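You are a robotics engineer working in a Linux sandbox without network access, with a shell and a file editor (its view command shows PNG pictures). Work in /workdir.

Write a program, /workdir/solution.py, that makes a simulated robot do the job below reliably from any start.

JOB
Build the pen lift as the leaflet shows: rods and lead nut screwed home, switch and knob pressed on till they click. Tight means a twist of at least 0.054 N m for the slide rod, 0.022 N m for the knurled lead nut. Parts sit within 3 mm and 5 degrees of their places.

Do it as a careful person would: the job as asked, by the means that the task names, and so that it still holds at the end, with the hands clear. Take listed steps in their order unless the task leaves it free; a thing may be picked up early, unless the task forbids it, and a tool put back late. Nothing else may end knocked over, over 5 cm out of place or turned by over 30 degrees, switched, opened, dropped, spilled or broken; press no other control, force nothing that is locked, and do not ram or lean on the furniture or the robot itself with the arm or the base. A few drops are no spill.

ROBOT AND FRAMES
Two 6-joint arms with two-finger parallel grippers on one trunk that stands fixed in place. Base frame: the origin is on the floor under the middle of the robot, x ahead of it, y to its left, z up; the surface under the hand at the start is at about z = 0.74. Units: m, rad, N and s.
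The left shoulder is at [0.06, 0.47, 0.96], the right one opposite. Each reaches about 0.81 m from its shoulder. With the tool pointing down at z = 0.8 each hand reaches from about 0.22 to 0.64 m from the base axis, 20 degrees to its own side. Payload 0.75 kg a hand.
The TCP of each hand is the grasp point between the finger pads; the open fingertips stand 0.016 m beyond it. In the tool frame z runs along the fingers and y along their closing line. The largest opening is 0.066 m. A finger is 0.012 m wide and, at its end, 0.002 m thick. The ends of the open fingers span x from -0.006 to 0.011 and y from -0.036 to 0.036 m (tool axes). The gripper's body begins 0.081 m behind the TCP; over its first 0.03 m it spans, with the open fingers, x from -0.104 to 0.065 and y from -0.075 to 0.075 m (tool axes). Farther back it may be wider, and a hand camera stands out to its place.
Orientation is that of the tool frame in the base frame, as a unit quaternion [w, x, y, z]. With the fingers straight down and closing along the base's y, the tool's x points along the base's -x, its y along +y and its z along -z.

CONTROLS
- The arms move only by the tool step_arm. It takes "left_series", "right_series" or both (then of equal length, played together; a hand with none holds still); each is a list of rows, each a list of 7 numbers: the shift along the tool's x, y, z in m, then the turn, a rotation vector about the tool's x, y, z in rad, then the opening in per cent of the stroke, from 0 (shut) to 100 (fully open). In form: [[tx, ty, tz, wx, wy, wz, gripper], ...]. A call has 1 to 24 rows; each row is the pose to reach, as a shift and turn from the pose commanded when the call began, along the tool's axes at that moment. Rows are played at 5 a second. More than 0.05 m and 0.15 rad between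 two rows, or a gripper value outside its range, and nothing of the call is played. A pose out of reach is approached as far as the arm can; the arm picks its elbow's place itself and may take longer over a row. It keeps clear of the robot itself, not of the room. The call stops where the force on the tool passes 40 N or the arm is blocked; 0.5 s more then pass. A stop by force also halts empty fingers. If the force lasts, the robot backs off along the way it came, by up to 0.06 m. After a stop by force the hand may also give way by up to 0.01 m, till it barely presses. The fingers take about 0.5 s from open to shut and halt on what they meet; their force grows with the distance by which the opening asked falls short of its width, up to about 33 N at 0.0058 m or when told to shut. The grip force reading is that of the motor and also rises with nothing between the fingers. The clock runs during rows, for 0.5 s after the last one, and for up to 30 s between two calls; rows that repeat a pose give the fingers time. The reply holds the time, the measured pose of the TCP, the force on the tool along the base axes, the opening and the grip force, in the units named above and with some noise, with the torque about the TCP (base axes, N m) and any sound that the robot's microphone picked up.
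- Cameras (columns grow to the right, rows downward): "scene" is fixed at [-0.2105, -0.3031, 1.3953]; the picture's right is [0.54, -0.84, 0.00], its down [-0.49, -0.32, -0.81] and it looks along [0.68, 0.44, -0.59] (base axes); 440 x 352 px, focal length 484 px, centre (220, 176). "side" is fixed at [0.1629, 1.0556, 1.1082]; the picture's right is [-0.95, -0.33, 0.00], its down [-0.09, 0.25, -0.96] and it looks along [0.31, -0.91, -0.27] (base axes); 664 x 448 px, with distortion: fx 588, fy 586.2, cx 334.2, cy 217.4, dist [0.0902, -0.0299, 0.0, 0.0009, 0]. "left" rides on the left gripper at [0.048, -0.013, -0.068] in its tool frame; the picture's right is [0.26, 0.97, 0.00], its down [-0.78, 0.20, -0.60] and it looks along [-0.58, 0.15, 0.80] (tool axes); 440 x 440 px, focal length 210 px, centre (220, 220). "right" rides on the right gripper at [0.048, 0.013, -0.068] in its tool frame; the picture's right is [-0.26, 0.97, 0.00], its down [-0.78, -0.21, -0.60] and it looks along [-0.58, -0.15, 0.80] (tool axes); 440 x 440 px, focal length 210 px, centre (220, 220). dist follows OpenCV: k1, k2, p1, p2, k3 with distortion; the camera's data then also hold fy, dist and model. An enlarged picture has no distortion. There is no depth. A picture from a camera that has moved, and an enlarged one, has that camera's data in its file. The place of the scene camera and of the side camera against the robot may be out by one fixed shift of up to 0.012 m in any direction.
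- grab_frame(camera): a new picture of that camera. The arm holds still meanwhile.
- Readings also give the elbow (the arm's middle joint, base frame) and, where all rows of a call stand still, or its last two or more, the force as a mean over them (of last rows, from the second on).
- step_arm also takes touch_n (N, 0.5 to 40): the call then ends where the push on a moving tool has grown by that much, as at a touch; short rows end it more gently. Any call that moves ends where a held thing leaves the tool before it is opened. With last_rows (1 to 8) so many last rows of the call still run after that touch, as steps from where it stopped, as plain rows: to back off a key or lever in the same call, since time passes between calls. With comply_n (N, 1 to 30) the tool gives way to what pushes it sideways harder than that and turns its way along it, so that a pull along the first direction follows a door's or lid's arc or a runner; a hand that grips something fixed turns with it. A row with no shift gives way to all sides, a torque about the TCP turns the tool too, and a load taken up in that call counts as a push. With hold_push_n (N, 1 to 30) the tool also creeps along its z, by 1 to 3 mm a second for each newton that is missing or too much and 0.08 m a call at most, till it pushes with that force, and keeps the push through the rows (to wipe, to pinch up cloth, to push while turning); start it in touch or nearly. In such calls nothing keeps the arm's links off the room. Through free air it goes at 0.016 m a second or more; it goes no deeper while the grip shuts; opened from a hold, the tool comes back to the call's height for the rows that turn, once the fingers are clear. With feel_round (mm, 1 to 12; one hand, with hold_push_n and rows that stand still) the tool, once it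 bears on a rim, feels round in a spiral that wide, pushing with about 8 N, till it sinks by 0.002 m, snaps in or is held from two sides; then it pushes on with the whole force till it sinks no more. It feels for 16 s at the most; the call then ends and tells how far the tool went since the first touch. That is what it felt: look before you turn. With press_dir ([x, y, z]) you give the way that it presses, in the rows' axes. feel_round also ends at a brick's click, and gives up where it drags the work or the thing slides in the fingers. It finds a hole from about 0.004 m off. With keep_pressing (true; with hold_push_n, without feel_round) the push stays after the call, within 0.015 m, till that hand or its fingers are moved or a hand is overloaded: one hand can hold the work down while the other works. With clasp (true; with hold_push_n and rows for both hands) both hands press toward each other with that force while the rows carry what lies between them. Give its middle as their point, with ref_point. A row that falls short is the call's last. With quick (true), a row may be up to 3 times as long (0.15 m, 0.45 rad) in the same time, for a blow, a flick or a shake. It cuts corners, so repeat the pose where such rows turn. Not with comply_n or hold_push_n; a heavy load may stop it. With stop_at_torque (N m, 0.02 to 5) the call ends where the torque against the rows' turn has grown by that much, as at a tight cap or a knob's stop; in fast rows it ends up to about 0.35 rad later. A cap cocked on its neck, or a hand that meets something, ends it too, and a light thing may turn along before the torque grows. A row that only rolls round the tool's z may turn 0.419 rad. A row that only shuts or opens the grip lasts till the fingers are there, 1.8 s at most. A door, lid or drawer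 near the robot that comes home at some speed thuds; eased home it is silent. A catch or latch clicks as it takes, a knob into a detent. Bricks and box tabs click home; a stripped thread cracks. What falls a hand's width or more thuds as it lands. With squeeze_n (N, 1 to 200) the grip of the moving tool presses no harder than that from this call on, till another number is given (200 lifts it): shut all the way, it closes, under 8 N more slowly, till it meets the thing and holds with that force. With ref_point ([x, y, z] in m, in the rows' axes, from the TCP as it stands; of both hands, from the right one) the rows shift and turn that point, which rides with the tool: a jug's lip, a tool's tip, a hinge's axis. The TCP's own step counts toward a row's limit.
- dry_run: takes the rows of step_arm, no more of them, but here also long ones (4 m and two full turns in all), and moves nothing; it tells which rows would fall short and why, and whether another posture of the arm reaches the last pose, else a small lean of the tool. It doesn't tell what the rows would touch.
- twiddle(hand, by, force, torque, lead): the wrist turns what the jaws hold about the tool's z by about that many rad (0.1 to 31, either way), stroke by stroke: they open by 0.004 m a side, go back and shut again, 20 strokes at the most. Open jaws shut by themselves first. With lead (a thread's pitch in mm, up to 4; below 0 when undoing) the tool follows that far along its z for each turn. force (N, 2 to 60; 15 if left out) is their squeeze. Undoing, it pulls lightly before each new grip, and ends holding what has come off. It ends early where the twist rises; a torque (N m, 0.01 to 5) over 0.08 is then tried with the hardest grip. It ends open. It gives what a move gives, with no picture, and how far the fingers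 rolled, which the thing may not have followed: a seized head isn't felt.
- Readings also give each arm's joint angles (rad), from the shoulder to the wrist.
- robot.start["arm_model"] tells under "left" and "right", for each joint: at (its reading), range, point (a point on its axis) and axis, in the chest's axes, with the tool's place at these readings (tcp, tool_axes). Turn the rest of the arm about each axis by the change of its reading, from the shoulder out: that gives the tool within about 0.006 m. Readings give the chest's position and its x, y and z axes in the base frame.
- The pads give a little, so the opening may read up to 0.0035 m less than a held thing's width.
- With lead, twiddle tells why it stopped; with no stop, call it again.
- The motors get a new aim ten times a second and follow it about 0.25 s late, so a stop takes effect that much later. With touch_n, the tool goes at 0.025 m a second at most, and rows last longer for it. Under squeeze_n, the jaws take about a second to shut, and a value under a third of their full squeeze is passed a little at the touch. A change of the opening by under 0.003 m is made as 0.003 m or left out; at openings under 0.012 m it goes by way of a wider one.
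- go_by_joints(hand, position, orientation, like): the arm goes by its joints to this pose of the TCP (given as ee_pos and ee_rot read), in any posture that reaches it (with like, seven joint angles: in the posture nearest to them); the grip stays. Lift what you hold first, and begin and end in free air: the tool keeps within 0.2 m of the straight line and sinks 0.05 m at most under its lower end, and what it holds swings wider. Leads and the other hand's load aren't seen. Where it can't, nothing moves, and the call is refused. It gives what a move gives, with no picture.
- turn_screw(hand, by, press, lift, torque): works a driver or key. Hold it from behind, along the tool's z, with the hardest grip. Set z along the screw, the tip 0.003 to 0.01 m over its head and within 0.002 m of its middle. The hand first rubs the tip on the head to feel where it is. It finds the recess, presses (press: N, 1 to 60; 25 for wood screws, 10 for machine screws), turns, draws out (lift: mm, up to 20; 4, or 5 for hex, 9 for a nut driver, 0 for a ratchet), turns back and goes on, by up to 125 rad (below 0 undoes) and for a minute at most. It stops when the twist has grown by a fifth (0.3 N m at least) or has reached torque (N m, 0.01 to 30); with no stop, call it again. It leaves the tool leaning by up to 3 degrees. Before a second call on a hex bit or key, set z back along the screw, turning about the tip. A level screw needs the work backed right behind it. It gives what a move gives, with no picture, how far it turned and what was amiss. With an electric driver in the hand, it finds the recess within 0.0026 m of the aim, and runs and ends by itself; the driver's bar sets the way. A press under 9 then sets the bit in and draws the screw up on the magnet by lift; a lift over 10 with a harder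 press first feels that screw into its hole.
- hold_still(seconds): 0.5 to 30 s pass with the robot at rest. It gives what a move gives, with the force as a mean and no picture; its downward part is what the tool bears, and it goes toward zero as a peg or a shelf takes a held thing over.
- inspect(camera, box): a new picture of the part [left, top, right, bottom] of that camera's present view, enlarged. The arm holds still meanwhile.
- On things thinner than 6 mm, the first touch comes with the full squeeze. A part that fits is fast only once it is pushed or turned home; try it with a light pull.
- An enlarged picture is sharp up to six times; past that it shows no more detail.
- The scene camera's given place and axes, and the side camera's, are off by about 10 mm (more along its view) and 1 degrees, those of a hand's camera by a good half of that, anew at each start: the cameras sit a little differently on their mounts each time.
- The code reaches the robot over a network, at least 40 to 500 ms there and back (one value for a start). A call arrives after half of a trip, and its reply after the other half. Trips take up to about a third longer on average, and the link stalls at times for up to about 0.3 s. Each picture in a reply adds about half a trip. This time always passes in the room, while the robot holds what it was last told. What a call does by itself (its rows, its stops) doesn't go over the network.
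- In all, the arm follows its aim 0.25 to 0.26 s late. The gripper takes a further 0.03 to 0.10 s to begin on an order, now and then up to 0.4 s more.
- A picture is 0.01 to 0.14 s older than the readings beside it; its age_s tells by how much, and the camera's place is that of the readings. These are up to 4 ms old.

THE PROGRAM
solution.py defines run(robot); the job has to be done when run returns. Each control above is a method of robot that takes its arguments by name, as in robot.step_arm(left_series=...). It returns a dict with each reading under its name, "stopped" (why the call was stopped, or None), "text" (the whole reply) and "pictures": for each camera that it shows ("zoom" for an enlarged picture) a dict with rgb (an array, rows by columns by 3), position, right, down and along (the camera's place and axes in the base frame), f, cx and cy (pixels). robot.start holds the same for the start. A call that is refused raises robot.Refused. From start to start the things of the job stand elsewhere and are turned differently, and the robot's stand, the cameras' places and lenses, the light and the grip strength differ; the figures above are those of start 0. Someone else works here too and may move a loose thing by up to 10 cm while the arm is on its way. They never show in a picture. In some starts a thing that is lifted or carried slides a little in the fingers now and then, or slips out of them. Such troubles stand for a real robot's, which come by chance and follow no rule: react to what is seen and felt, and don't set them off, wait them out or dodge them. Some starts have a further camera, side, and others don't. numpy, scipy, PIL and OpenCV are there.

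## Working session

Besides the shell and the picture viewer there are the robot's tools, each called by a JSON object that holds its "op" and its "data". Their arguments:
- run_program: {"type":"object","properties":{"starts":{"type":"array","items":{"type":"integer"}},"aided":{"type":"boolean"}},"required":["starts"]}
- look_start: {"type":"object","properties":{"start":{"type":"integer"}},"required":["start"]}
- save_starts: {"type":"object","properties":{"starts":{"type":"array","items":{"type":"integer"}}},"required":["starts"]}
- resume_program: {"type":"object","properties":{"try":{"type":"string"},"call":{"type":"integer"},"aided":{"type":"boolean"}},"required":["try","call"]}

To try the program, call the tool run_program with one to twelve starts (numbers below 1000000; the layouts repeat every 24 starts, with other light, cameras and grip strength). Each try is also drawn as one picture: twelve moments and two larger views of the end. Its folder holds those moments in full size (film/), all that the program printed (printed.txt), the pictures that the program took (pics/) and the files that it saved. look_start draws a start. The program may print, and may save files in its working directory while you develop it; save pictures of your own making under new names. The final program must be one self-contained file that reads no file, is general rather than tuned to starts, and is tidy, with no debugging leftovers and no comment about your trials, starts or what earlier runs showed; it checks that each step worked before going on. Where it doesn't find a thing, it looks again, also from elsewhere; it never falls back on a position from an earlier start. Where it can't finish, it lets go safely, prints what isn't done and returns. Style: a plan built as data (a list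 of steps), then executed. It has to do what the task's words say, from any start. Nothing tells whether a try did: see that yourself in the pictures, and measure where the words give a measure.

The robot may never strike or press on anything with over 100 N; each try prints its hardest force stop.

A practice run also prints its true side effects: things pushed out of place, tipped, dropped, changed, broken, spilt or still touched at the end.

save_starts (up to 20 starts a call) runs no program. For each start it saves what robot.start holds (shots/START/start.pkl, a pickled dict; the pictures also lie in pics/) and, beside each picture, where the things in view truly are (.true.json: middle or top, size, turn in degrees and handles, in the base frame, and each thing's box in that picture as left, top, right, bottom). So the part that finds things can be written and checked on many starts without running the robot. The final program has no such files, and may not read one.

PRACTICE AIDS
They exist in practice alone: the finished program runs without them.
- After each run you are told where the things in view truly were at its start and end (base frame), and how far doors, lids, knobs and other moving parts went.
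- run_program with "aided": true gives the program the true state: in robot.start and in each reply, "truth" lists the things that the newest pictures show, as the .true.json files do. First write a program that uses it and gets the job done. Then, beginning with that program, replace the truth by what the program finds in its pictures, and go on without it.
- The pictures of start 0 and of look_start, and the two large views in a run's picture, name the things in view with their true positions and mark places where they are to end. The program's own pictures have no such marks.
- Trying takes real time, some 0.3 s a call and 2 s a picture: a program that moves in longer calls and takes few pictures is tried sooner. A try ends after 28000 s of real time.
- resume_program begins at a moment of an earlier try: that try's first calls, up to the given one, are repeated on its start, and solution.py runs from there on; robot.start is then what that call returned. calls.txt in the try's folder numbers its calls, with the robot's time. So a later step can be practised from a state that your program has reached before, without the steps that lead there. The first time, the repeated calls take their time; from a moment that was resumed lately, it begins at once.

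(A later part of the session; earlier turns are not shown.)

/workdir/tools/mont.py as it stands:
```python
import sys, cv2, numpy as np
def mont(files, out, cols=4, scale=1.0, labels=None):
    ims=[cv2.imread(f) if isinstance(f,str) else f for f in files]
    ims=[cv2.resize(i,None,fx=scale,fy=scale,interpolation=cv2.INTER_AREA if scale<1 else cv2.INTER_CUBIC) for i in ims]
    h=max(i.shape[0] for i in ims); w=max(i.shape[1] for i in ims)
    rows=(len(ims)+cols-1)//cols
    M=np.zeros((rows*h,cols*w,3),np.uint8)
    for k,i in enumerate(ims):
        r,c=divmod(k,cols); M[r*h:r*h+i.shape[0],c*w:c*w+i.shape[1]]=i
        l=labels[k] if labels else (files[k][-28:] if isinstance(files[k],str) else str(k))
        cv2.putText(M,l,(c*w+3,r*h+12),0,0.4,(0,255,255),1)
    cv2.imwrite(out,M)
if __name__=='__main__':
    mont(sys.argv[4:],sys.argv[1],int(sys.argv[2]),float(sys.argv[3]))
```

```bash
cd /workdir; ls -R runs | head -70; cat runs/003_start0/printed.txt | head -30 | cut -c1-400; cat runs/003_start0/calls.txt
```

```text
runs:
003_start0

runs/003_start0:
calls.txt
film
film.png
pics
printed.txt
solution.py

runs/003_start0/film:
00_0s.png
01_0s.png
02_0s.png
03_5s.png
04_5s.png
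05_5s.png
06_5s.png
07_5s.png
08_5s.png
09_6s.png
10_6s.png
11_6s.png

runs/003_start0/pics:
000_left.json
000_left.png
000_right.json
000_right.png
000_scene.json
000_scene.png
000_side.json
000_side.png
001_zoom.json
001_zoom.png
002_zoom.json
002_zoom.png
003_zoom.json
003_zoom.png
004_zoom.json
004_zoom.png
005_zoom.json
005_zoom.png
006_zoom.json
006_zoom.png
007_zoom.json
007_zoom.png
008_zoom.json
008_zoom.png
009_zoom.json
009_zoom.png
010_zoom.json
010_zoom.png
011_zoom.json
011_zoom.png
013_zoom.json
013_zoom.png
014_zoom.json
014_zoom.png
1.66 times; it has an f, cx and cy of its own
{'position': array([0.3185, 0.1908, 1.0724]), 'right': array([-0.255 ,  0.9669,  0.0102]), 'down': array([0.7813, 0.1999, 0.5913]), 'along': array([ 0.5696,  0.1587, -0.8065]), 'f': 348.9, 'cx': 340.4, 'cy': 74.7, 'age_s': 0.04, 'rgb': (440, 440, 3)}
{'position': array([0.3185, 0.1907, 1.0726]), 'right': array([-0.2541,  0.9671,  0.0111]), 'down': array([0.7808, 0.1985, 0.5925]), 'along': array([ 0.5708,  0.1592, -0.8056]), 'f': 1249.3, 'cx': 59.5, 'cy': -713.5, 'age_s': 0.036, 'rgb': (440, 440, 3)}
[{'name': 'pen lift base', 'centre': [0.507, 0.233, 0.755], 'size': [0.17, 0.11, 0.03], 'yaw': -102.0, 'tilt': 0, 'foot_top_z': [0.74, 0.77]}, {'name': 'lead screw motor', 'centre': [0.67, 0.546, 0.817], 'size': [0.042, 0.042, 0.154], 'yaw': -27.0, 'tilt': 0, 'foot_top_z': [0.74, 0.894]}, {'name': 'pen carriage', 'centre': [0.373, 0.44, 0.759], 'size': [0.14, 0.071, 0.02], 'yaw': -90.0, 'tilt': 0,
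['Refused', 'start']
1 0.2 s inspect
2 0.7 s inspect
3 1.1 s inspect
4 1.6 s inspect
5 2.1 s inspect
6 2.6 s inspect
7 3.1 s inspect
8 3.5 s inspect
9 4.0 s inspect
10 4.5 s inspect
11 5.0 s inspect
12 5.6 s inspect
13 6.1 s inspect
```

View /workdir/runs/003_start0/film.png

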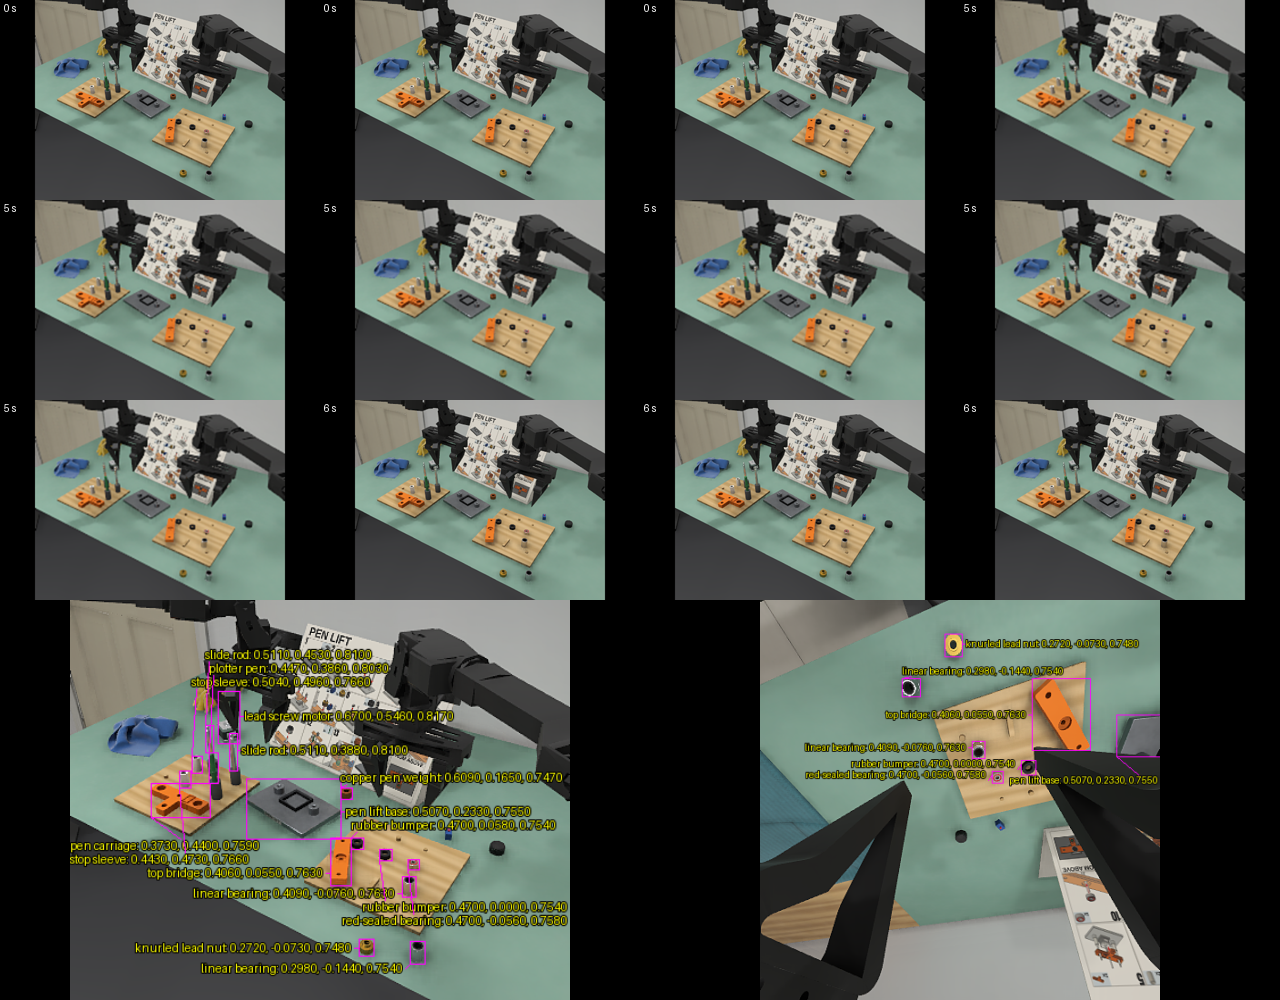

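```bash
cd /workdir; cat > tools/leaf.py <<'E'
import cv2, json, glob, numpy as np
base=json.load(open('runs/003_start0/pics/000_left.json'))
def K(c): return np.array([[c['f'],0,c['cx']],[0,c['f'],c['cy']],[0,0,1]])
def R(c): return np.array([c['right'],c['down'],c['along']])
src=np.float32([[279,424],[19,419],[66,236],[277,262]])
W,H=2100,1500
dst=np.float32([[0,0],[W,0],[W,H],[0,H]])
Hm=cv2.getPerspectiveTransform(src,dst)
out=np.zeros((H,W,3),np.uint8)
for f in sorted(glob.glob('runs/003_start0/pics/*zoom.png')):
    c=json.load(open(f[:-3]+'json')); im=cv2.imread(f)
    M=Hm@K(base)@R(base)@R(c).T@np.linalg.inv(K(c))
    w=cv2.warpPerspective(im,M,(W,H),flags=cv2.INTER_CUBIC); m=cv2.warpPerspective(np.ones(im.shape[:2],np.uint8),M,(W,H),flags=cv2.INTER_NEAREST)
    m=cv2.erode(m,np.ones((9,9)))
    out[m>0]=w[m>0]
cv2.imwrite('view/leaf.png',out)
E
python3 tools/leaf.py
```

```text
(no output)
```

View /workdir/view/leaf.png

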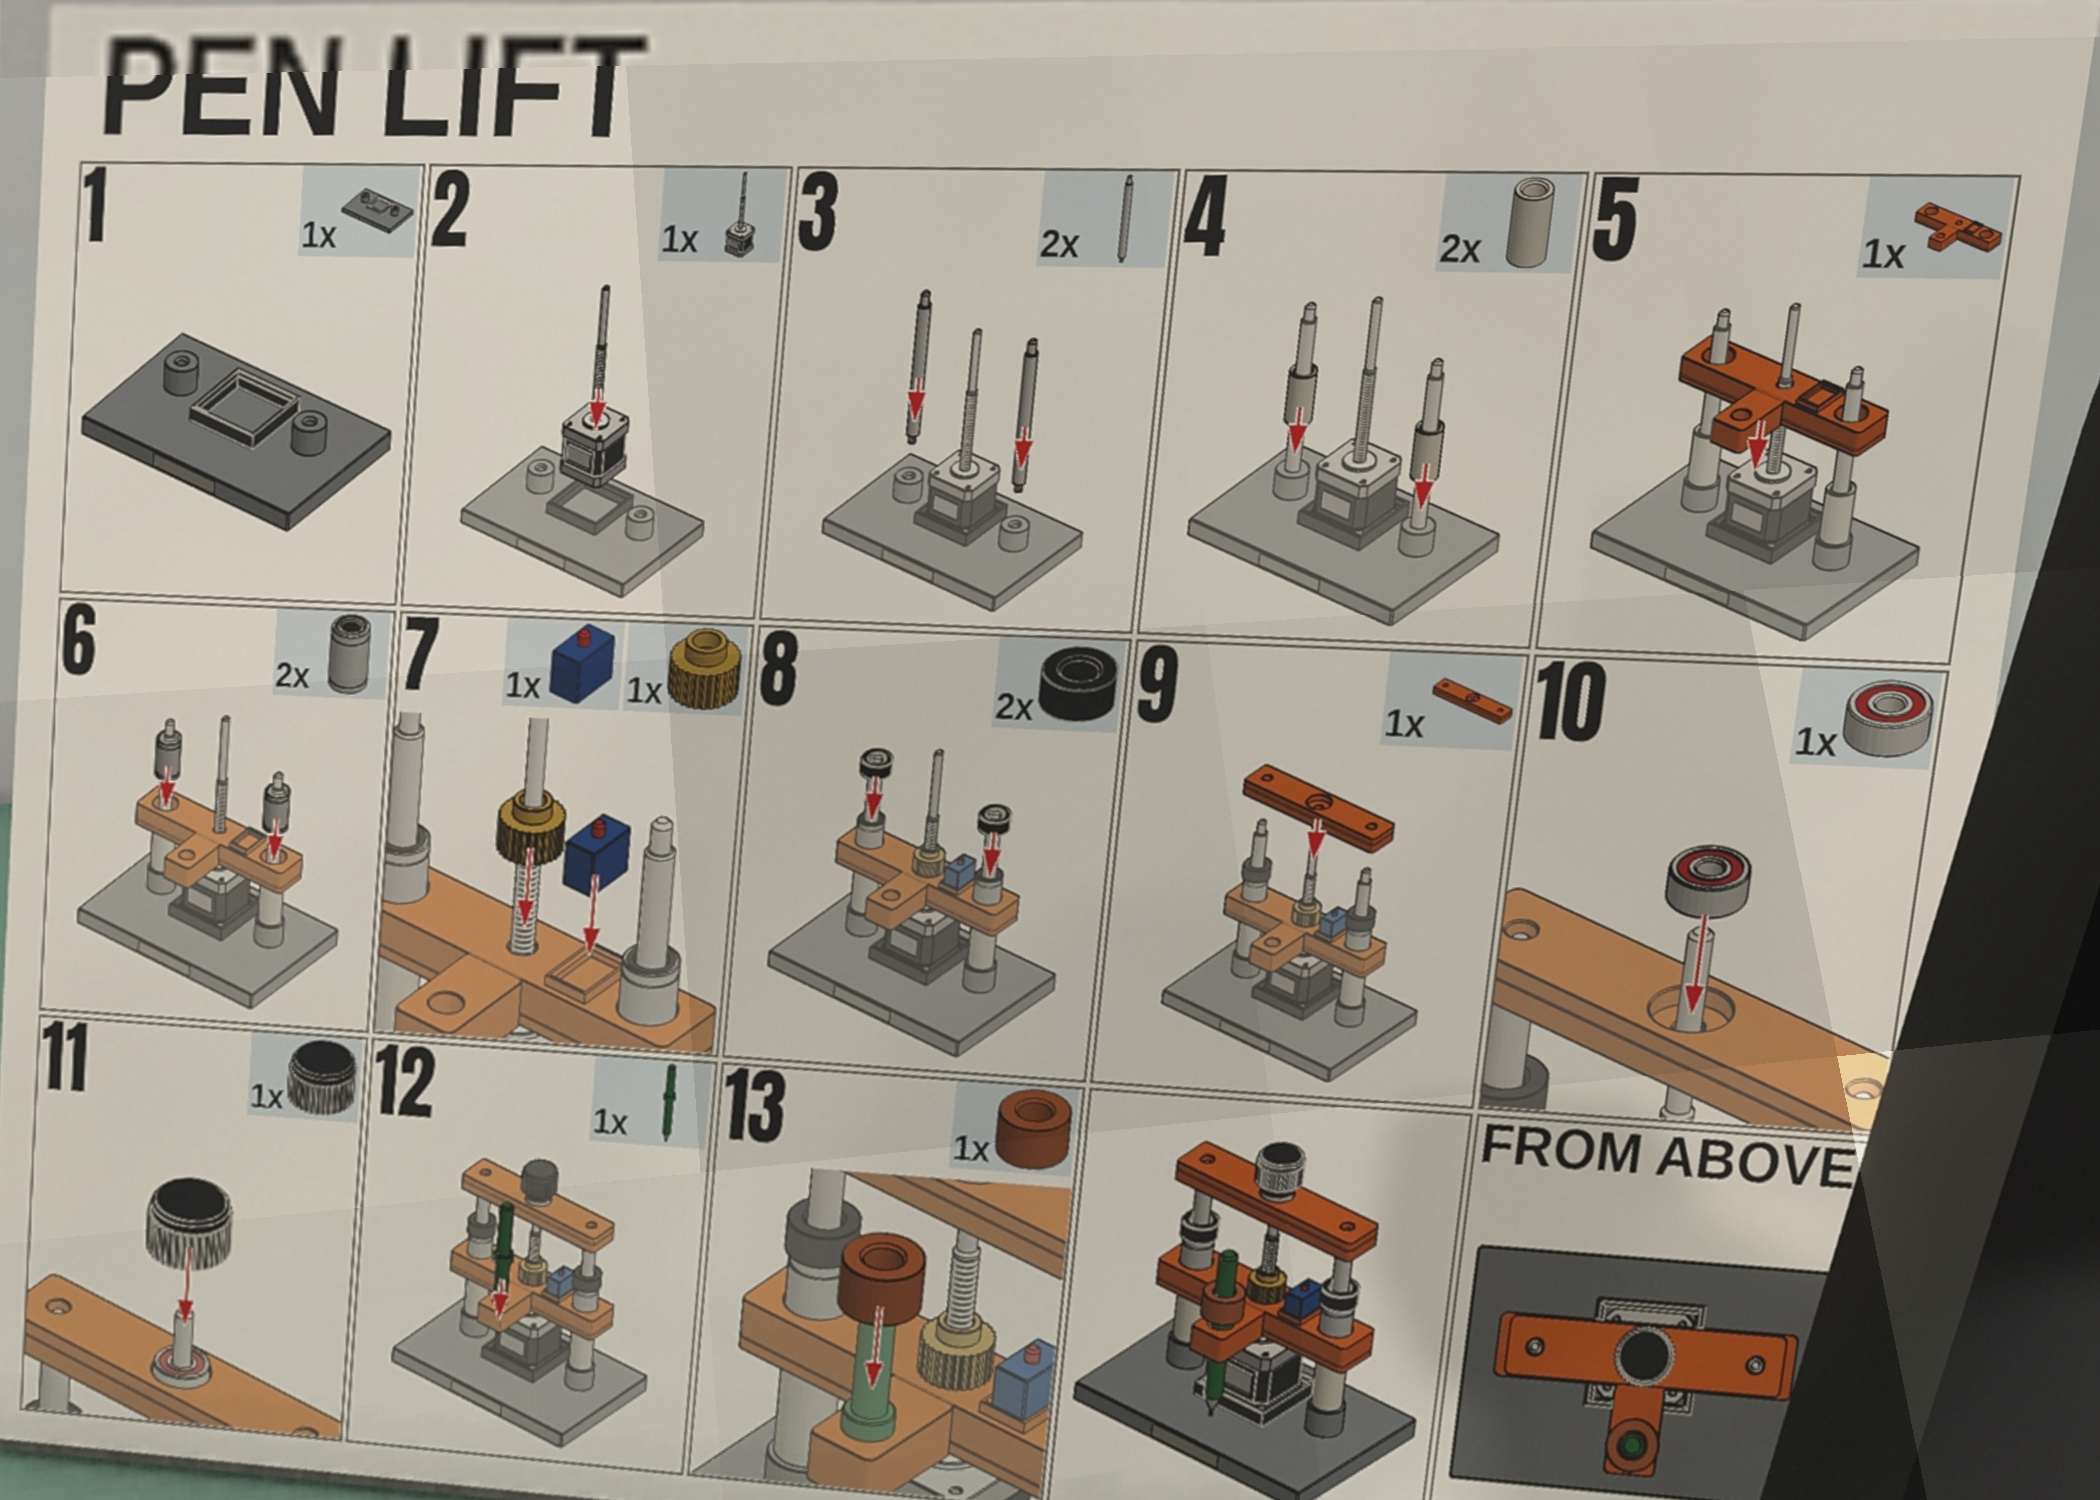

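```bash
cd /workdir; cat > tools/lay.py <<'E'
import json,glob,pickle,collections
import numpy as np
def truth(s):
    T={}
    for ss in (s,s+24):
      for f in glob.glob(f'/workdir/shots/{ss}/pics/*.true.json'):
        for t in json.load(open(f))['things']:
            T[(t['name'],tuple(np.round(t['centre'],2)))]=t
    return list(T.values())
if __name__=='__main__':
    A=collections.defaultdict(list)
    for s in range(24):
        for t in truth(s): A[t['name']].append((s,t))
    for n,L in A.items():
        c=np.array([t['centre'] for s,t in L])
        print(n,len(L),L[0][1]['size'],c.min(0),c.max(0),'foot',sorted(set(t['foot_top_z'][0] for s,t in L)),'tilt',[(s,t['tilt']) for s,t in L if t['tilt']])
    for n in ('pen lift base','lead screw motor','pen carriage','top bridge'):
        print(n,[(s,t['centre'][0],t['centre'][1],int(t['yaw'])) for s,t in A[n]])
    for s in range(40):
        st=pickle.load(open(f'/workdir/shots/{s}/start.pkl','rb'))
        print(s,{c:p['f'] for c,p in st['pictures'].items()},end='; ')
E
python3 tools/lay.py;python3 tools/mont.py view/m.png 4 1 $(for i in 12 13 14 15 16 17 18 19 20 21 22 23; do echo shots/$i/pics/000_scene.png; done)
```

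```text
pen lift base 24 [0.17, 0.11, 0.03] [0.419 0.018 0.755] [0.529 0.288 0.755] foot [0.74] tilt []
lead screw motor 24 [0.042, 0.042, 0.154] [0.335 0.03  0.761] [0.671 0.678 0.826] foot [0.74, 0.749] tilt [(5, 90)]
pen carriage 24 [0.14, 0.071, 0.02] [0.302 0.243 0.756] [0.428 0.599 0.759] foot [0.739, 0.749] tilt [(20, 5)]
stop sleeve 48 [0.018, 0.018, 0.034] [0.331 0.231 0.757] [0.703 0.618 0.766] foot [0.74, 0.749] tilt []
linear bearing 48 [0.019, 0.019, 0.029] [ 0.293 -0.335  0.749] [0.7   0.334 0.763] foot [0.736, 0.738, 0.74, 0.749] tilt [(10, 90), (12, 90)]
rubber bumper 48 [0.022, 0.022, 0.01] [ 0.295 -0.316  0.745] [0.646 0.418 0.754] foot [0.738, 0.739, 0.74, 0.749] tilt [(5, 45), (15, 39), (18, 36), (22, 37)]
top bridge 24 [0.13, 0.028, 0.012] [ 0.322 -0.37   0.746] [0.631 0.116 0.764] foot [0.74, 0.741, 0.742, 0.748, 0.749, 0.753, 0.756, 0.757] tilt [(0, 7), (3, 3), (4, 12), (5, 2), (6, 3), (7, 13), (8, 16), (9, 20), (10, 12), (12, 15), (13, 11), (14, 4), (15, 25), (16, 6), (17, 5), (18, 4), (20, 13), (21, 5), (22, 8), (23, 4)]
red-sealed bearing 24 [0.019, 0.019, 0.008] [ 0.412 -0.256  0.758] [ 0.52  -0.006  0.758] foot [0.754] tilt []
plotter pen 24 [0.016, 0.016, 0.108] [0.367 0.186 0.803] [0.498 0.451 0.803] foot [0.749] tilt []
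copper pen weight 24 [0.025, 0.025, 0.015] [ 0.295 -0.26   0.747] [0.659 0.186 0.756] foot [0.737, 0.739, 0.74, 0.749] tilt [(5, 28), (10, 39), (14, 29), (18, 26)]
slide rod 48 [0.01, 0.01, 0.123] [0.431 0.186 0.81 ] [0.567 0.519 0.81 ] foot [0.749] tilt []
knurled lead nut 24 [0.022, 0.022, 0.016] [ 0.269 -0.376  0.748] [0.621 0.232 0.757] foot [0.737, 0.738, 0.739, 0.74, 0.749] tilt [(12, 35), (19, 90), (22, 37)]
pen lift base [(0, 0.507, 0.233, -102), (1, 0.424, 0.192, -86), (2, 0.529, 0.044, -92), (3, 0.472, 0.175, -123), (4, 0.512, 0.207, -88), (5, 0.465, 0.105, -95), (6, 0.444, 0.182, -92), (7, 0.49, 0.181, -83), (8, 0.474, 0.241, -87), (9, 0.436, 0.075, -88), (10, 0.475, 0.223, -86), (11, 0.511, 0.135, -103), (12, 0.425, 0.288, -80), (13, 0.44, 0.171, -90), (14, 0.419, 0.072, -97), (15, 0.467, 0.213, -85), (16, 0.476, 0.131, -98), (17, 0.476, 0.131, -90), (18, 0.457, 0.184, -76), (19, 0.436, 0.169, -90), (20, 0.478, 0.245, -93), (21, 0.47, 0.018, -80), (22, 0.428, 0.173, -84), (23, 0.462, 0.27, -100)]
lead screw motor [(0, 0.67, 0.546, -27), (1, 0.658, 0.515, 16), (2, 0.463, 0.475, 111), (3, 0.375, 0.579, 88), (4, 0.465, 0.615, -58), (5, 0.548, 0.148, 95), (6, 0.536, 0.533, 151), (7, 0.604, 0.54, -116), (8, 0.651, 0.543, 115), (9, 0.62, 0.347, -149), (10, 0.448, 0.612, 70), (11, 0.671, 0.481, -134), (12, 0.527, 0.678, -156), (13, 0.538, 0.321, -111), (14, 0.493, 0.455, 41), (15, 0.471, 0.619, -135), (16, 0.593, 0.327, -2), (17, 0.49, 0.446, 2), (18, 0.4, 0.519, -6), (19, 0.335, 0.579, 60), (20, 0.525, 0.558, 77), (21, 0.586, 0.03, 19), (22, 0.527, 0.573, -85), (23, 0.599, 0.626, -80)]
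pen carriage [(0, 0.373, 0.44, -90), (1, 0.327, 0.399, -92), (2, 0.428, 0.281, -95), (3, 0.379, 0.468, -87), (4, 0.37, 0.434, -92), (5, 0.379, 0.435, 104), (6, 0.302, 0.412, -99), (7, 0.362, 0.417, 73), (8, 0.34, 0.505, -85), (9, 0.337, 0.292, -90), (10, 0.379, 0.429, -90), (11, 0.369, 0.34, -86), (12, 0.337, 0.492, -90), (13, 0.323, 0.394, -85), (14, 0.34, 0.326, -87), (15, 0.402, 0.441, -90), (16, 0.387, 0.342, -90), (17, 0.369, 0.337, -92), (18, 0.324, 0.403, -92), (19, 0.316, 0.343, -92), (20, 0.41, 0.599, -99), (21, 0.359, 0.243, -92), (22, 0.331, 0.384, -92), (23, 0.351, 0.523, 90)]
top bridge [(0, 0.406, 0.055, -153), (1, 0.388, -0.227, -174), (2, 0.631, 0.04, -90), (3, 0.377, -0.08, 92), (4, 0.405, 0.07, -90), (5, 0.43, -0.079, 136), (6, 0.404, -0.028, 151), (7, 0.386, 0.01, 113), (8, 0.365, 0.012, -77), (9, 0.372, -0.134, -95), (10, 0.382, 0.072, 90), (11, 0.406, -0.103, 77), (12, 0.494, 0.116, 47), (13, 0.337, 0.027, -74), (14, 0.322, -0.223, 66), (15, 0.417, 0.006, 17), (16, 0.595, -0.19, 123), (17, 0.428, -0.058, -17), (18, 0.37, -0.011, -120), (19, 0.385, 0.0, 88), (20, 0.404, 0.073, -144), (21, 0.42, -0.37, -85), (22, 0.331, -0.162, 58), (23, 0.38, -0.137, 100)]
0 {'scene': 483.6, 'right': 210.1, 'left': 210.1, 'side': 588.0}; 1 {'scene': 441.5, 'right': 210.1, 'left': 210.1, 'side': 572.8}; 2 {'scene': 483.6, 'right': 210.1, 'left': 210.1, 'side': 609.2}; 3 {'scene': 466.3, 'right': 210.1, 'left': 210.1, 'side': 597.6}; 4 {'scene': 459.3, 'right': 210.1, 'left': 210.1, 'side': 484.7}; 5 {'scene': 378.7, 'right': 210.1, 'left': 210.1, 'side': 540.6}; 6 {'scene': 360.5, 'right': 210.1, 'left': 210.1, 'side': 566.0}; 7 {'scene': 389.3, 'right': 210.1, 'left': 210.1, 'side': 609.2}; 8 {'scene': 432.6, 'right': 210.1, 'left': 210.1, 'side': 592.9}; 9 {'scene':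 401.9, 'right': 210.1, 'left': 210.1, 'side': 609.2}; 10 {'scene': 452.6, 'right': 210.1, 'left': 210.1, 'side': 593.6}; 11 {'scene': 390.8, 'right': 210.1, 'left': 210.1, 'side': 609.2}; 12 {'scene': 371.5, 'right': 210.1, 'left': 210.1, 'side': 575.4}; 13 {'scene': 447.2, 'right': 210.1, 'left': 210.1, 'side': 606.7}; 14 {'scene': 381.3, 'right': 210.1, 'left': 210.1, 'side': 562.8}; 15 {'scene': 483.6, 'right': 210.1, 'left': 210.1, 'side': 609.2}; 16 {'scene': 376.3, 'right': 210.1, 'left': 210.1, 'side': 609.2}; 17 {'scene': 483.6, 'right': 210.1, 'left': 210.1, 'side': 573.4}; 18 {'scene': 391.6, 'right': 210.1, 'left': 210.1, 'side': 609.2}; 19 {'scene': 477.5, 'right': 210.1, 'left': 210.1, 'side': 609.2}; 20 {'scene': 354.7, 'right': 210.1, 'left': 210.1, 'side': 602.2}; 21 {'scene': 449.5, 'right': 210.1, 'left': 210.1, 'side': 609.2}; 22 {'scene': 482.1, 'right': 210.1, 'left': 210.1, 'side': 585.4}; 23 {'scene': 483.6, 'right': 210.1, 'left': 210.1, 'side': 609.2}; 24 {'scene': 447.5, 'right': 210.1, 'left': 210.1, 'side': 609.2}; 25 {'scene': 392.9, 'right': 210.1, 'left': 210.1, 'side': 575.7}; 26 {'scene': 451.2, 'right': 210.1, 'left': 210.1, 'side': 609.2}; 27 {'scene': 370.7, 'right': 210.1, 'left': 210.1, 'side': 587.5}; 28 {'scene': 455.2, 'right': 210.1, 'left': 210.1, 'side': 609.2}; 29 {'scene': 383.0, 'right': 210.1, 'left': 210.1, 'side': 609.2}; 30 {'scene': 370.8, 'right': 210.1, 'left': 210.1, 'side': 609.2}; 31 {'scene': 372.7, 'right': 210.1, 'left': 210.1, 'side': 494.4}; 32 {'scene': 365.4, 'right': 210.1, 'left': 210.1, 'side': 603.5}; 33 {'scene': 483.6, 'right': 210.1, 'left': 210.1, 'side': 609.2}; 34 {'scene': 395.2, 'right': 210.1, 'left': 210.1, 'side': 609.2}; 35 {'scene': 372.6, 'right': 210.1, 'left': 210.1, 'side': 562.3}; 36 {'scene':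 410.9, 'right': 210.1, 'left': 210.1, 'side': 609.2}; 37 {'scene': 376.2, 'right': 210.1, 'left': 210.1, 'side': 607.8}; 38 {'scene': 374.7, 'right': 210.1, 'left': 210.1, 'side': 609.2}; 39 {'scene': 433.7, 'right': 210.1, 'left': 210.1, 'side': 609.2}; 
```

View /workdir/view/m.png

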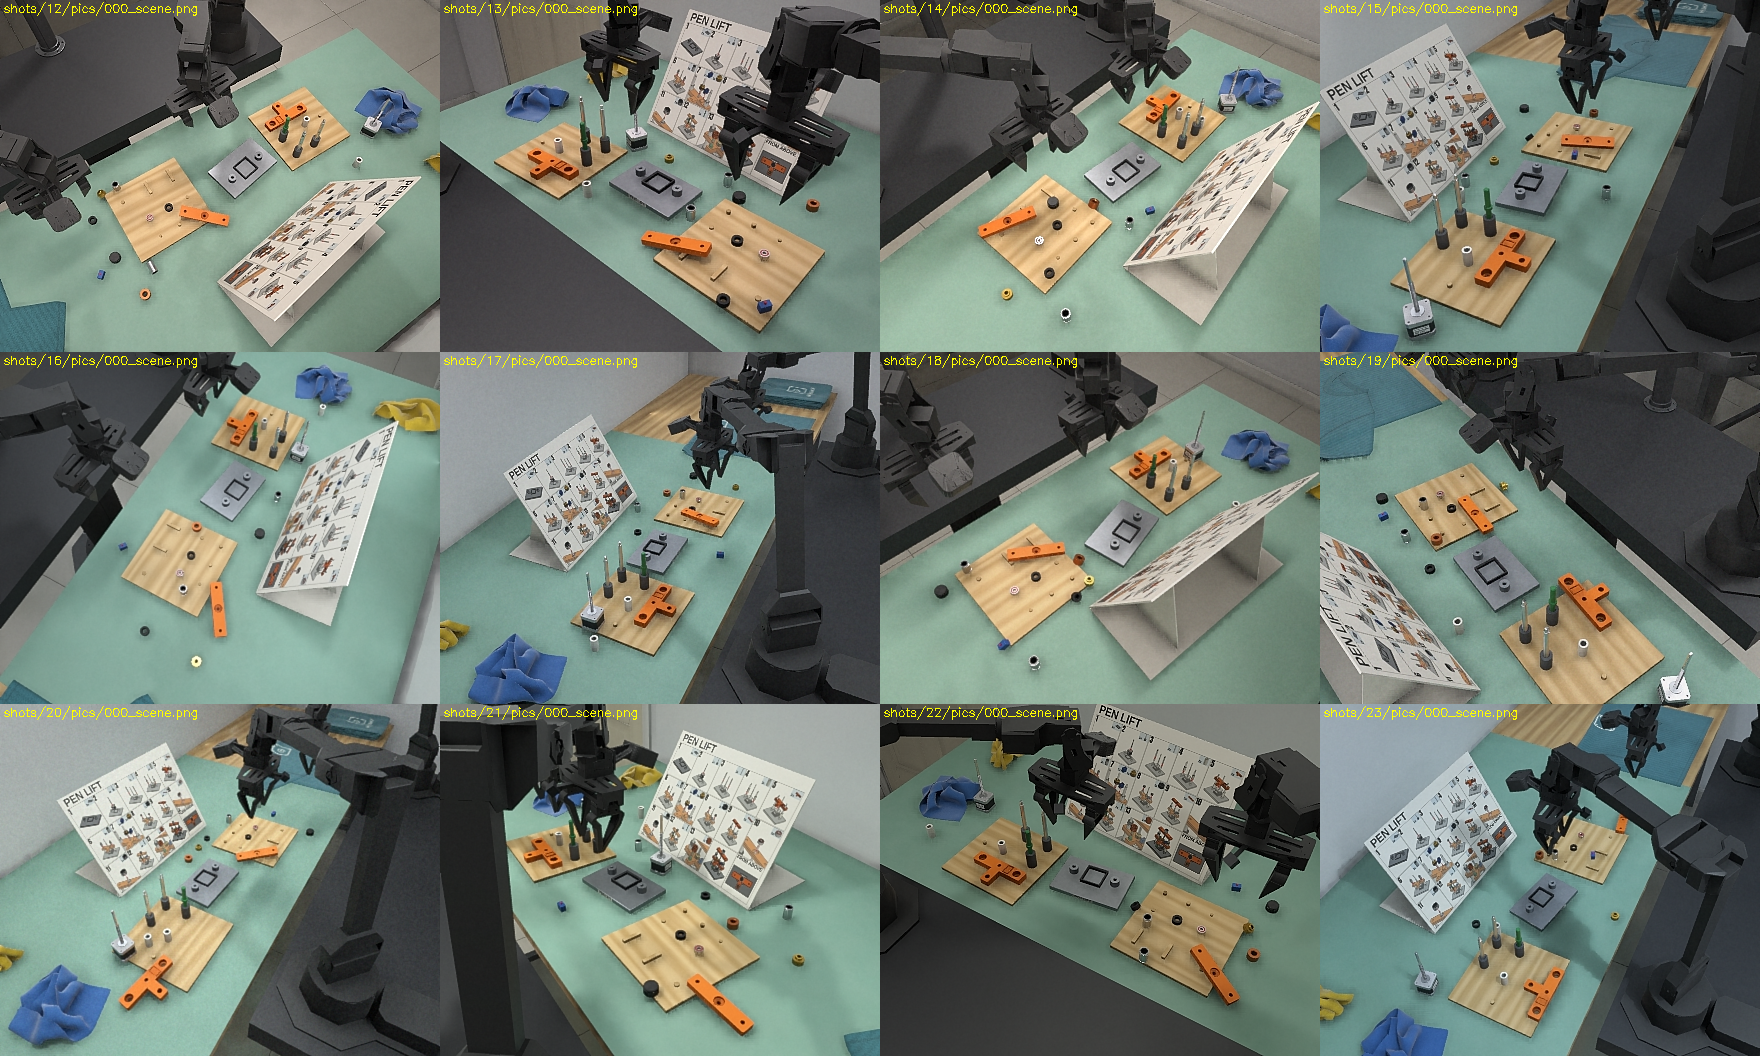

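```bash
cd /workdir; python3 - <<'E'
import sys; sys.path.insert(0,'tools')
from lay import *
for s in range(26):
    st=pickle.load(open(f'/workdir/shots/{s}/start.pkl','rb'))
    am=st['arm_model']; L=np.array(am['left']['point']); R=np.array(am['right']['point'])
    T=truth(s%24)
    out=[]
    for t in T:
        c=np.array(t['centre'][:2]); dl=np.linalg.norm(c-L[1,:2]); dr=np.linalg.norm(c-R[1,:2])
        if 'base' in t['name']: b='base L%.2f R%.2f'%(dl,dr)
        elif dl>0.59: out.append('%s %.2f/%.2f'%(t['name'].split()[-1][:4] if 'red' not in t['name'] else 'red',dl,dr))
    print(s,L[1],R[1,1],np.linalg.norm(L[3]-L[1]).round(3),b,', '.join(out))
E
```

```text
0 [0.06 0.47 0.  ] -0.47 0.306 base L0.51 R0.83 moto 0.61/1.19, bear 0.66/0.40, bear 0.65/0.53, bump 0.62/0.62, red 0.67/0.58, weig 0.63/0.84
1 [0.06 0.47 0.  ] -0.47 0.306 base L0.46 R0.76 moto 0.60/1.15, bear 0.68/0.41, bump 0.63/0.55, brid 0.77/0.41, red 0.68/0.51, weig 0.78/0.62
2 [0.06 0.47 0.  ] -0.47 0.306 base L0.63 R0.70 bump 0.81/0.63, bear 0.94/0.69, bump 0.77/0.56, brid 0.71/0.77, red 0.82/0.53, weig 0.69/0.47, nut 0.94/0.49
3 [0.06 0.47 0.  ] -0.47 0.306 base L0.51 R0.77 bear 0.77/0.35, bump 0.85/0.67, bump 0.66/0.59, brid 0.63/0.50, red 0.71/0.55, weig 0.66/0.70, nut 0.87/0.53
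4 [0.06 0.47 0.  ] -0.47 0.306 base L0.52 R0.81 bear 0.68/0.39, bump 0.72/0.72, bump 0.62/0.62, red 0.67/0.58, weig 0.62/0.48, nut 0.84/0.65
5 [0.06 0.47 0.  ] -0.47 0.306 base L0.55 R0.70 slee 0.60/0.95, bump 0.80/0.58, bear 0.87/0.46, bump 0.70/0.54, brid 0.66/0.54, red 0.75/0.50, weig 0.77/0.38, nut 0.62/0.76
6 [0.06 0.47 0.  ] -0.47 0.306 base L0.48 R0.76 bear 0.81/0.61, bear 0.60/0.69, bump 0.63/0.55, brid 0.61/0.56, red 0.68/0.51, weig 0.78/0.36, nut 0.65/0.41
7 [0.06 0.47 0.  ] -0.47 0.306 base L0.52 R0.78 bear 0.73/0.64, bump 0.69/0.73, bear 0.66/0.78, bump 0.66/0.59, red 0.71/0.55, weig 0.88/0.67, nut 0.81/0.66
8 [0.06 0.47 0.  ] -0.47 0.306 base L0.47 R0.82 moto 0.60/1.17, bump 0.67/0.63, bump 0.62/0.62, red 0.67/0.58, weig 0.60/0.45, nut 0.74/0.39
9 [0.06 0.47 0.  ] -0.47 0.306 base L0.55 R0.66 bear 0.90/0.61, bear 0.96/0.54, bump 0.72/0.48, brid 0.68/0.46, red 0.77/0.45, weig 0.62/0.44, nut 0.83/0.42
10 [0.06 0.47 0.  ] -0.47 0.306 base L0.48 R0.81 bear 0.79/0.63, bear 0.73/0.59, bump 0.62/0.62, red 0.67/0.58, weig 0.67/0.44, nut 0.84/0.63
11 [0.06 0.47 0.  ] -0.47 0.306 base L0.56 R0.75 moto 0.61/1.13, bear 0.75/0.57, bump 0.77/0.70, bear 0.67/0.68, bump 0.70/0.55, brid 0.67/0.50, red 0.75/0.52, weig 0.83/0.61, nut 0.94/0.56
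12 [0.06 0.47 0.  ] -0.47 0.306 base L0.41 R0.84 bump 0.67/0.44, bear 0.71/0.63, red 0.60/0.59, weig 0.78/0.64, nut 0.60/0.45
13 [0.06 0.47 0.  ] -0.47 0.306 base L0.48 R0.75 bear 0.64/0.73, bump 0.62/0.43, bump 0.63/0.55, red 0.68/0.51, weig 0.80/0.66
14 [0.06 0.47 0.  ] -0.47 0.306 base L0.54 R0.65 bear 0.69/0.64, bump 0.83/0.48, bear 0.91/0.54, bump 0.71/0.47, brid 0.74/0.36, red 0.76/0.44, weig 0.64/0.56, nut 0.89/0.41
15 [0.06 0.47 0.  ] -0.47 0.306 base L0.48 R0.80 bump 0.67/0.71, bump 0.63/0.62, red 0.67/0.58, weig 0.75/0.50, nut 0.62/0.83
16 [0.06 0.47 0.  ] -0.47 0.306 base L0.54 R0.73 bear 0.62/0.83, bump 0.88/0.43, bear 0.79/0.52, bump 0.70/0.55, brid 0.85/0.60, red 0.75/0.52, weig 0.62/0.59, nut 0.96/0.57
17 [0.06 0.47 0.  ] -0.47 0.306 base L0.54 R0.73 bear 0.78/0.56, bump 0.65/0.74, bear 0.76/0.71, bump 0.70/0.55, brid 0.64/0.55, red 0.75/0.52, weig 0.83/0.61, nut 0.84/0.37
18 [0.06 0.47 0.  ] -0.47 0.306 base L0.49 R0.77 bear 0.82/0.60, bump 0.67/0.65, bear 0.67/0.40, bump 0.63/0.55, red 0.68/0.51, nut 0.63/0.67
19 [0.06 0.47 0.  ] -0.47 0.306 base L0.48 R0.74 bear 0.70/0.56, bump 0.62/0.73, bear 0.70/0.66, bump 0.63/0.55, red 0.68/0.51, weig 0.63/0.66
20 [0.06 0.47 0.  ] -0.47 0.306 base L0.47 R0.83 bear 0.74/0.66, bump 0.67/0.75, bear 0.82/0.54, bump 0.62/0.62, red 0.67/0.58, weig 0.60/0.84, nut 0.63/0.79
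21 [0.06 0.47 0.  ] -0.47 0.306 base L0.61 R0.64 moto 0.69/0.73, slee 0.67/1.00, bear 0.63/0.81, bump 0.80/0.65, bear 0.98/0.67, bump 0.79/0.49, brid 0.91/0.37, red 0.83/0.46, weig 0.87/0.58, nut 1.01/0.56
22 [0.06 0.47 0.  ] -0.47 0.306 base L0.47 R0.74 bump 0.63/0.56, brid 0.69/0.41, red 0.67/0.51, weig 0.77/0.44, nut 0.78/0.51
23 [0.06 0.47 0.  ] -0.47 0.306 base L0.45 R0.84 bear 0.72/0.56, brid 0.69/0.46, red 0.63/0.62, weig 0.60/0.77
24 [0.06 0.47 0.  ] -0.47 0.306 base L0.51 R0.83 moto 0.61/1.19, bear 0.66/0.40, bear 0.65/0.53, bump 0.62/0.62, red 0.67/0.58, weig 0.63/0.84
25 [0.06 0.47 0.  ] -0.47 0.306 base L0.46 R0.76 moto 0.60/1.15, bear 0.68/0.41, bump 0.63/0.55, brid 0.77/0.41, red 0.68/0.51, weig 0.78/0.62
```

```bash
cd /workdir; cat > solution.py <<'E'
import numpy as np, os, time, pickle
from scipy.spatial.transform import Rotation as Rot
np.set_printoptions(precision=2, suppress=True, linewidth=200)
def pose(r,h):
    q=r[h+'_ee_rot']; return np.array(r[h+'_ee_pos']), Rot.from_quat([q[1],q[2],q[3],q[0]]).as_matrix()
def run(robot):
    print(os.getcwd(), os.cpu_count())
    h='left'
    D=np.diag([-1.,1,-1])
    t0=time.time()
    st={}
    def show(tag,r):
        p,R=pose(r,h)
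        print(tag,'t',r['clock'],'w %.1f'%(time.time()-t0),'p',p*1000,'err',(p-st['p'])*1000,'rot',np.degrees(Rot.from_matrix(R@st['R'].T).as_rotvec()),'F',r[h+'_ft_force'],list(r['pictures']),r['stopped'])
    def goj(p,R):
        q=Rot.from_matrix(R).as_quat()
        r=robot.go_by_joints(hand=h,position=list(map(float,p)),orientation=[float(q[3]),*map(float,q[:3])])
        st['p'],st['R']=np.array(p),R; show('goj',r); return r
    def mv(p,R=None,n=1,hold=0,g=100,tag='mv'):
        R=st['R'] if R is None else R
        d=st['R'].T@(np.array(p)-st['p']); w=Rot.from_matrix(st['R'].T@R).as_rotvec()
        rows=[[*map(float,d*(i+1)/n),*map(float,w*(i+1)/n),g] for i in range(n)]
        rows+=[rows[-1]]*hold
        r=robot.step_arm(left_series=rows); st['p'],st['R']=np.array(p),R; show(tag,r); return r
    r=goj([0.42,0.23,0.95],D); print(r['text'])
    r=robot.hold_still(seconds=2); show('hold',r); print(r['text'])
    r=mv([0.42,0.23,0.90],n=3); print(r['text'])
    r=robot.hold_still(seconds=2); show('hold',r)
    for ax in range(3):
        for sgn in (1,-1):
            for k in range(6):
                mv(st['p']+sgn*0.001*np.eye(3)[ax],tag='s%d%+d'%(ax,sgn))
    for p in ([0.47,0.23,0.9],[0.42,0.23,0.9],[0.42,0.28,0.9],[0.42,0.23,0.9],[0.42,0.23,0.85],[0.42,0.23,0.9]):
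        mv(p,n=3)
        r=robot.hold_still(seconds=2); show('hold',r)
E
```

```text
(no output)
```

{"op": "run_program", "data": {"starts": [0], "aided": true}}

```text
start 0: the program ran to its end; ended at 72 s after 52 calls; force stops 0; side effects: none; picture: runs/004_start0/film.png
truly, at the start (base frame, m): pen lift base middle [0.507, 0.233, 0.755], turned -102.0 degrees; lead screw motor middle [0.67, 0.546, 0.817], turned -27.0 degrees; pen carriage middle [0.373, 0.44, 0.759], turned -90.0 degrees; stop sleeve middle [0.504, 0.496, 0.766], turned -147.0 degrees; linear bearing middle [0.298, -0.144, 0.754], turned -13.0 degrees; rubber bumper middle [0.47, 0.058, 0.754], turned -90.0 degrees; stop sleeve middle [0.443, 0.473, 0.766], turned -90.0 degrees; linear bearing middle [0.409, -0.076, 0.763], turned 63.0 degrees; rubber bumper middle [0.47, 0.0, 0.754], turned -90.0 degrees; top bridge middle [0.406, 0.055, 0.763], turned -153.0 degrees; red-sealed bearing middle [0.47, -0.056, 0.758], turned -90.0 degrees; plotter pen middle [0.447, 0.386, 0.803], turned -90.0 degrees; copper pen weight middle [0.609, 0.165, 0.747], turned -172.0 degrees; slide rod middle [0.511, 0.453, 0.81], turned -90.0 degrees; slide rod middle [0.511, 0.388, 0.81], turned -90.0 degrees; knurled lead nut middle [0.272, -0.073, 0.748], turned 53.0 degrees
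truly, at the end (base frame, m): pen lift base middle [0.507, 0.233, 0.755], turned -102.0 degrees; lead screw motor middle [0.67, 0.546, 0.817], turned -27.0 degrees; pen carriage middle [0.373, 0.44, 0.759], turned -90.0 degrees; stop sleeve middle [0.504, 0.496, 0.766], turned -147.0 degrees; linear bearing middle [0.298, -0.144, 0.754], turned -13.0 degrees; rubber bumper middle [0.47, 0.058, 0.754], turned -90.0 degrees; stop sleeve middle [0.443, 0.473, 0.766], turned -90.0 degrees; linear bearing middle [0.409, -0.076, 0.763], turned 63.0 degrees; rubber bumper middle [0.47, 0.0, 0.754], turned -90.0 degrees; top bridge middle [0.406, 0.055, 0.763], turned -153.0 degrees; red-sealed bearing middle [0.47, -0.056, 0.758], turned -90.0 degrees; plotter pen middle [0.447, 0.386, 0.803], turned -90.0 degrees; copper pen weight middle [0.609, 0.165, 0.747], turned -172.0 degrees; slide rod middle [0.511, 0.453, 0.81], turned -90.0 degrees; slide rod middle [0.511, 0.388, 0.81], turned -90.0 degrees; knurled lead nut middle [0.272, -0.073, 0.748], turned 53.0 degrees
7.5, 7.0, -4.0] [] None
s2+1 t 36.7 w 18.3 p [416.9 233.7 890.9] err [ -3.1   3.7 -12.1] rot [1.03 1.37 0.23] F [-7.1, 5.2, -3.7] [] None
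s2+1 t 37.8 w 18.7 p [416.5 233.8 891.3] err [ -3.5   3.8 -12.7] rot [1.15 1.49 0.23] F [-6.7, 5.0, -4.8] [] None
s2+1 t 38.8 w 19.4 p [416.7 233.1 892. ] err [ -3.3   3.1 -13. ] rot [1.03 1.37 0.23] F [-7.6, 5.9, -4.4] [] None
s2+1 t 39.8 w 19.8 p [416.6 233.1 892.4] err [ -3.4   3.1 -13.6] rot [1.15 1.49 0.23] F [-7.6, 4.6, -3.3] [] None
s2-1 t 41.0 w 20.3 p [416.6 232.7 892.6] err [ -3.4   2.7 -12.4] rot [1.15 1.37 0.23] F [-6.3, 4.0, -4.3] [] None
s2-1 t 42.1 w 20.8 p [416.9 232.5 893. ] err [ -3.1   2.5 -11. ] rot [1.15 1.37 0.23] F [-3.5, 2.9, -1.7] [] None
s2-1 t 43.1 w 21.3 p [417.  232.4 893.1] err [-3.   2.4 -9.9] rot [1.03 1.37 0.23] F [-3.7, 2.6, -1.0] [] None
s2-1 t 44.2 w 21.9 p [417.6 232.1 893.2] err [-2.4  2.1 -8.8] rot [1.03 1.15 0.23] F [1.1, -0.3, 0.6] [] None
s2-1 t 45.2 w 22.5 p [417.9 231.8 893.3] err [-2.1  1.8 -7.7] rot [0.92 1.15 0.23] F [0.1, 1.0, 1.4] [] None
s2-1 t 46.3 w 22.9 p [418.3 231.6 893.2] err [-1.7  1.6 -6.8] rot [0.8  1.03 0.23] F [4.2, -1.9, 1.6] [] None
mv t 47.7 w 23.6 p [465.8 232.3 894.2] err [-4.2  2.3 -5.8] rot [0.57 0.69 0.34] F [-16.3, 8.1, -1.4] [] None
hold t 50.5 w 24.8 p [467.2 232.  894.4] err [-2.8  2.  -5.6] rot [0.46 0.69 0.34] F [-12.7, 7.0, -1.5] [] None
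mv t 52.0 w 25.8 p [418.9 232.5 882. ] err [ -1.1   2.5 -18. ] rot [1.49 2.06 0.23] F [15.9, -9.2, -1.1] [] None
hold t 54.8 w 27.0 p [417.3 232.9 881.6] err [ -2.7   2.9 -18.4] rot [1.49 2.06 0.23] F [12.6, -7.9, -2.3] [] None
mv t 56.2 w 28.0 p [416.6 280.5 884.5] err [ -3.4   0.5 -15.5] rot [1.26 1.95 0.  ] F [13.1, -8.0, -1.2] [] None
hold t 59.0 w 29.3 p [416.3 281.3 884.8] err [ -3.7   1.3 -15.2] rot [1.15 1.95 0.  ] F [12.4, -6.9, -2.3] [] None
mv t 60.5 w 30.5 p [416.5 234.2 895.1] err [-3.5  4.2 -4.9] rot [0.46 0.57 0.  ] F [-13.1, 9.0, -2.0] [] None
hold t 63.4 w 31.9 p [417.  232.9 895.1] err [-3.   2.9 -4.9] rot [ 0.46  0.57 -0.11] F [-10.3, 7.4, -0.5] [] None
mv t 64.8 w 32.7 p [419.9 230.4 850. ] err [-0.1  0.4  0. ] rot [ 0.11  0.11 -0.11] F [3.2, -1.8, 5.6] [] None
hold t 67.6 w 33.9 p [419.4 230.8 848.7] err [-0.6  0.8 -1.3] rot [ 0.23  0.23 -0.11] F [1.8, -0.8, 5.1] [] None
mv t 69.1 w 34.6 p [414.1 234.5 878.6] err [ -5.9   4.5 -21.4] rot [1.6  2.41 0.  ] F [-1.2, 0.9, -8.1] [] None
hold t 72.0 w 35.9 p [414.6 234.1 880.2] err [ -5.4   4.1 -19.8] rot [1.6  2.29 0.  ] F [0.6, 0.7, -7.0] [] None
```

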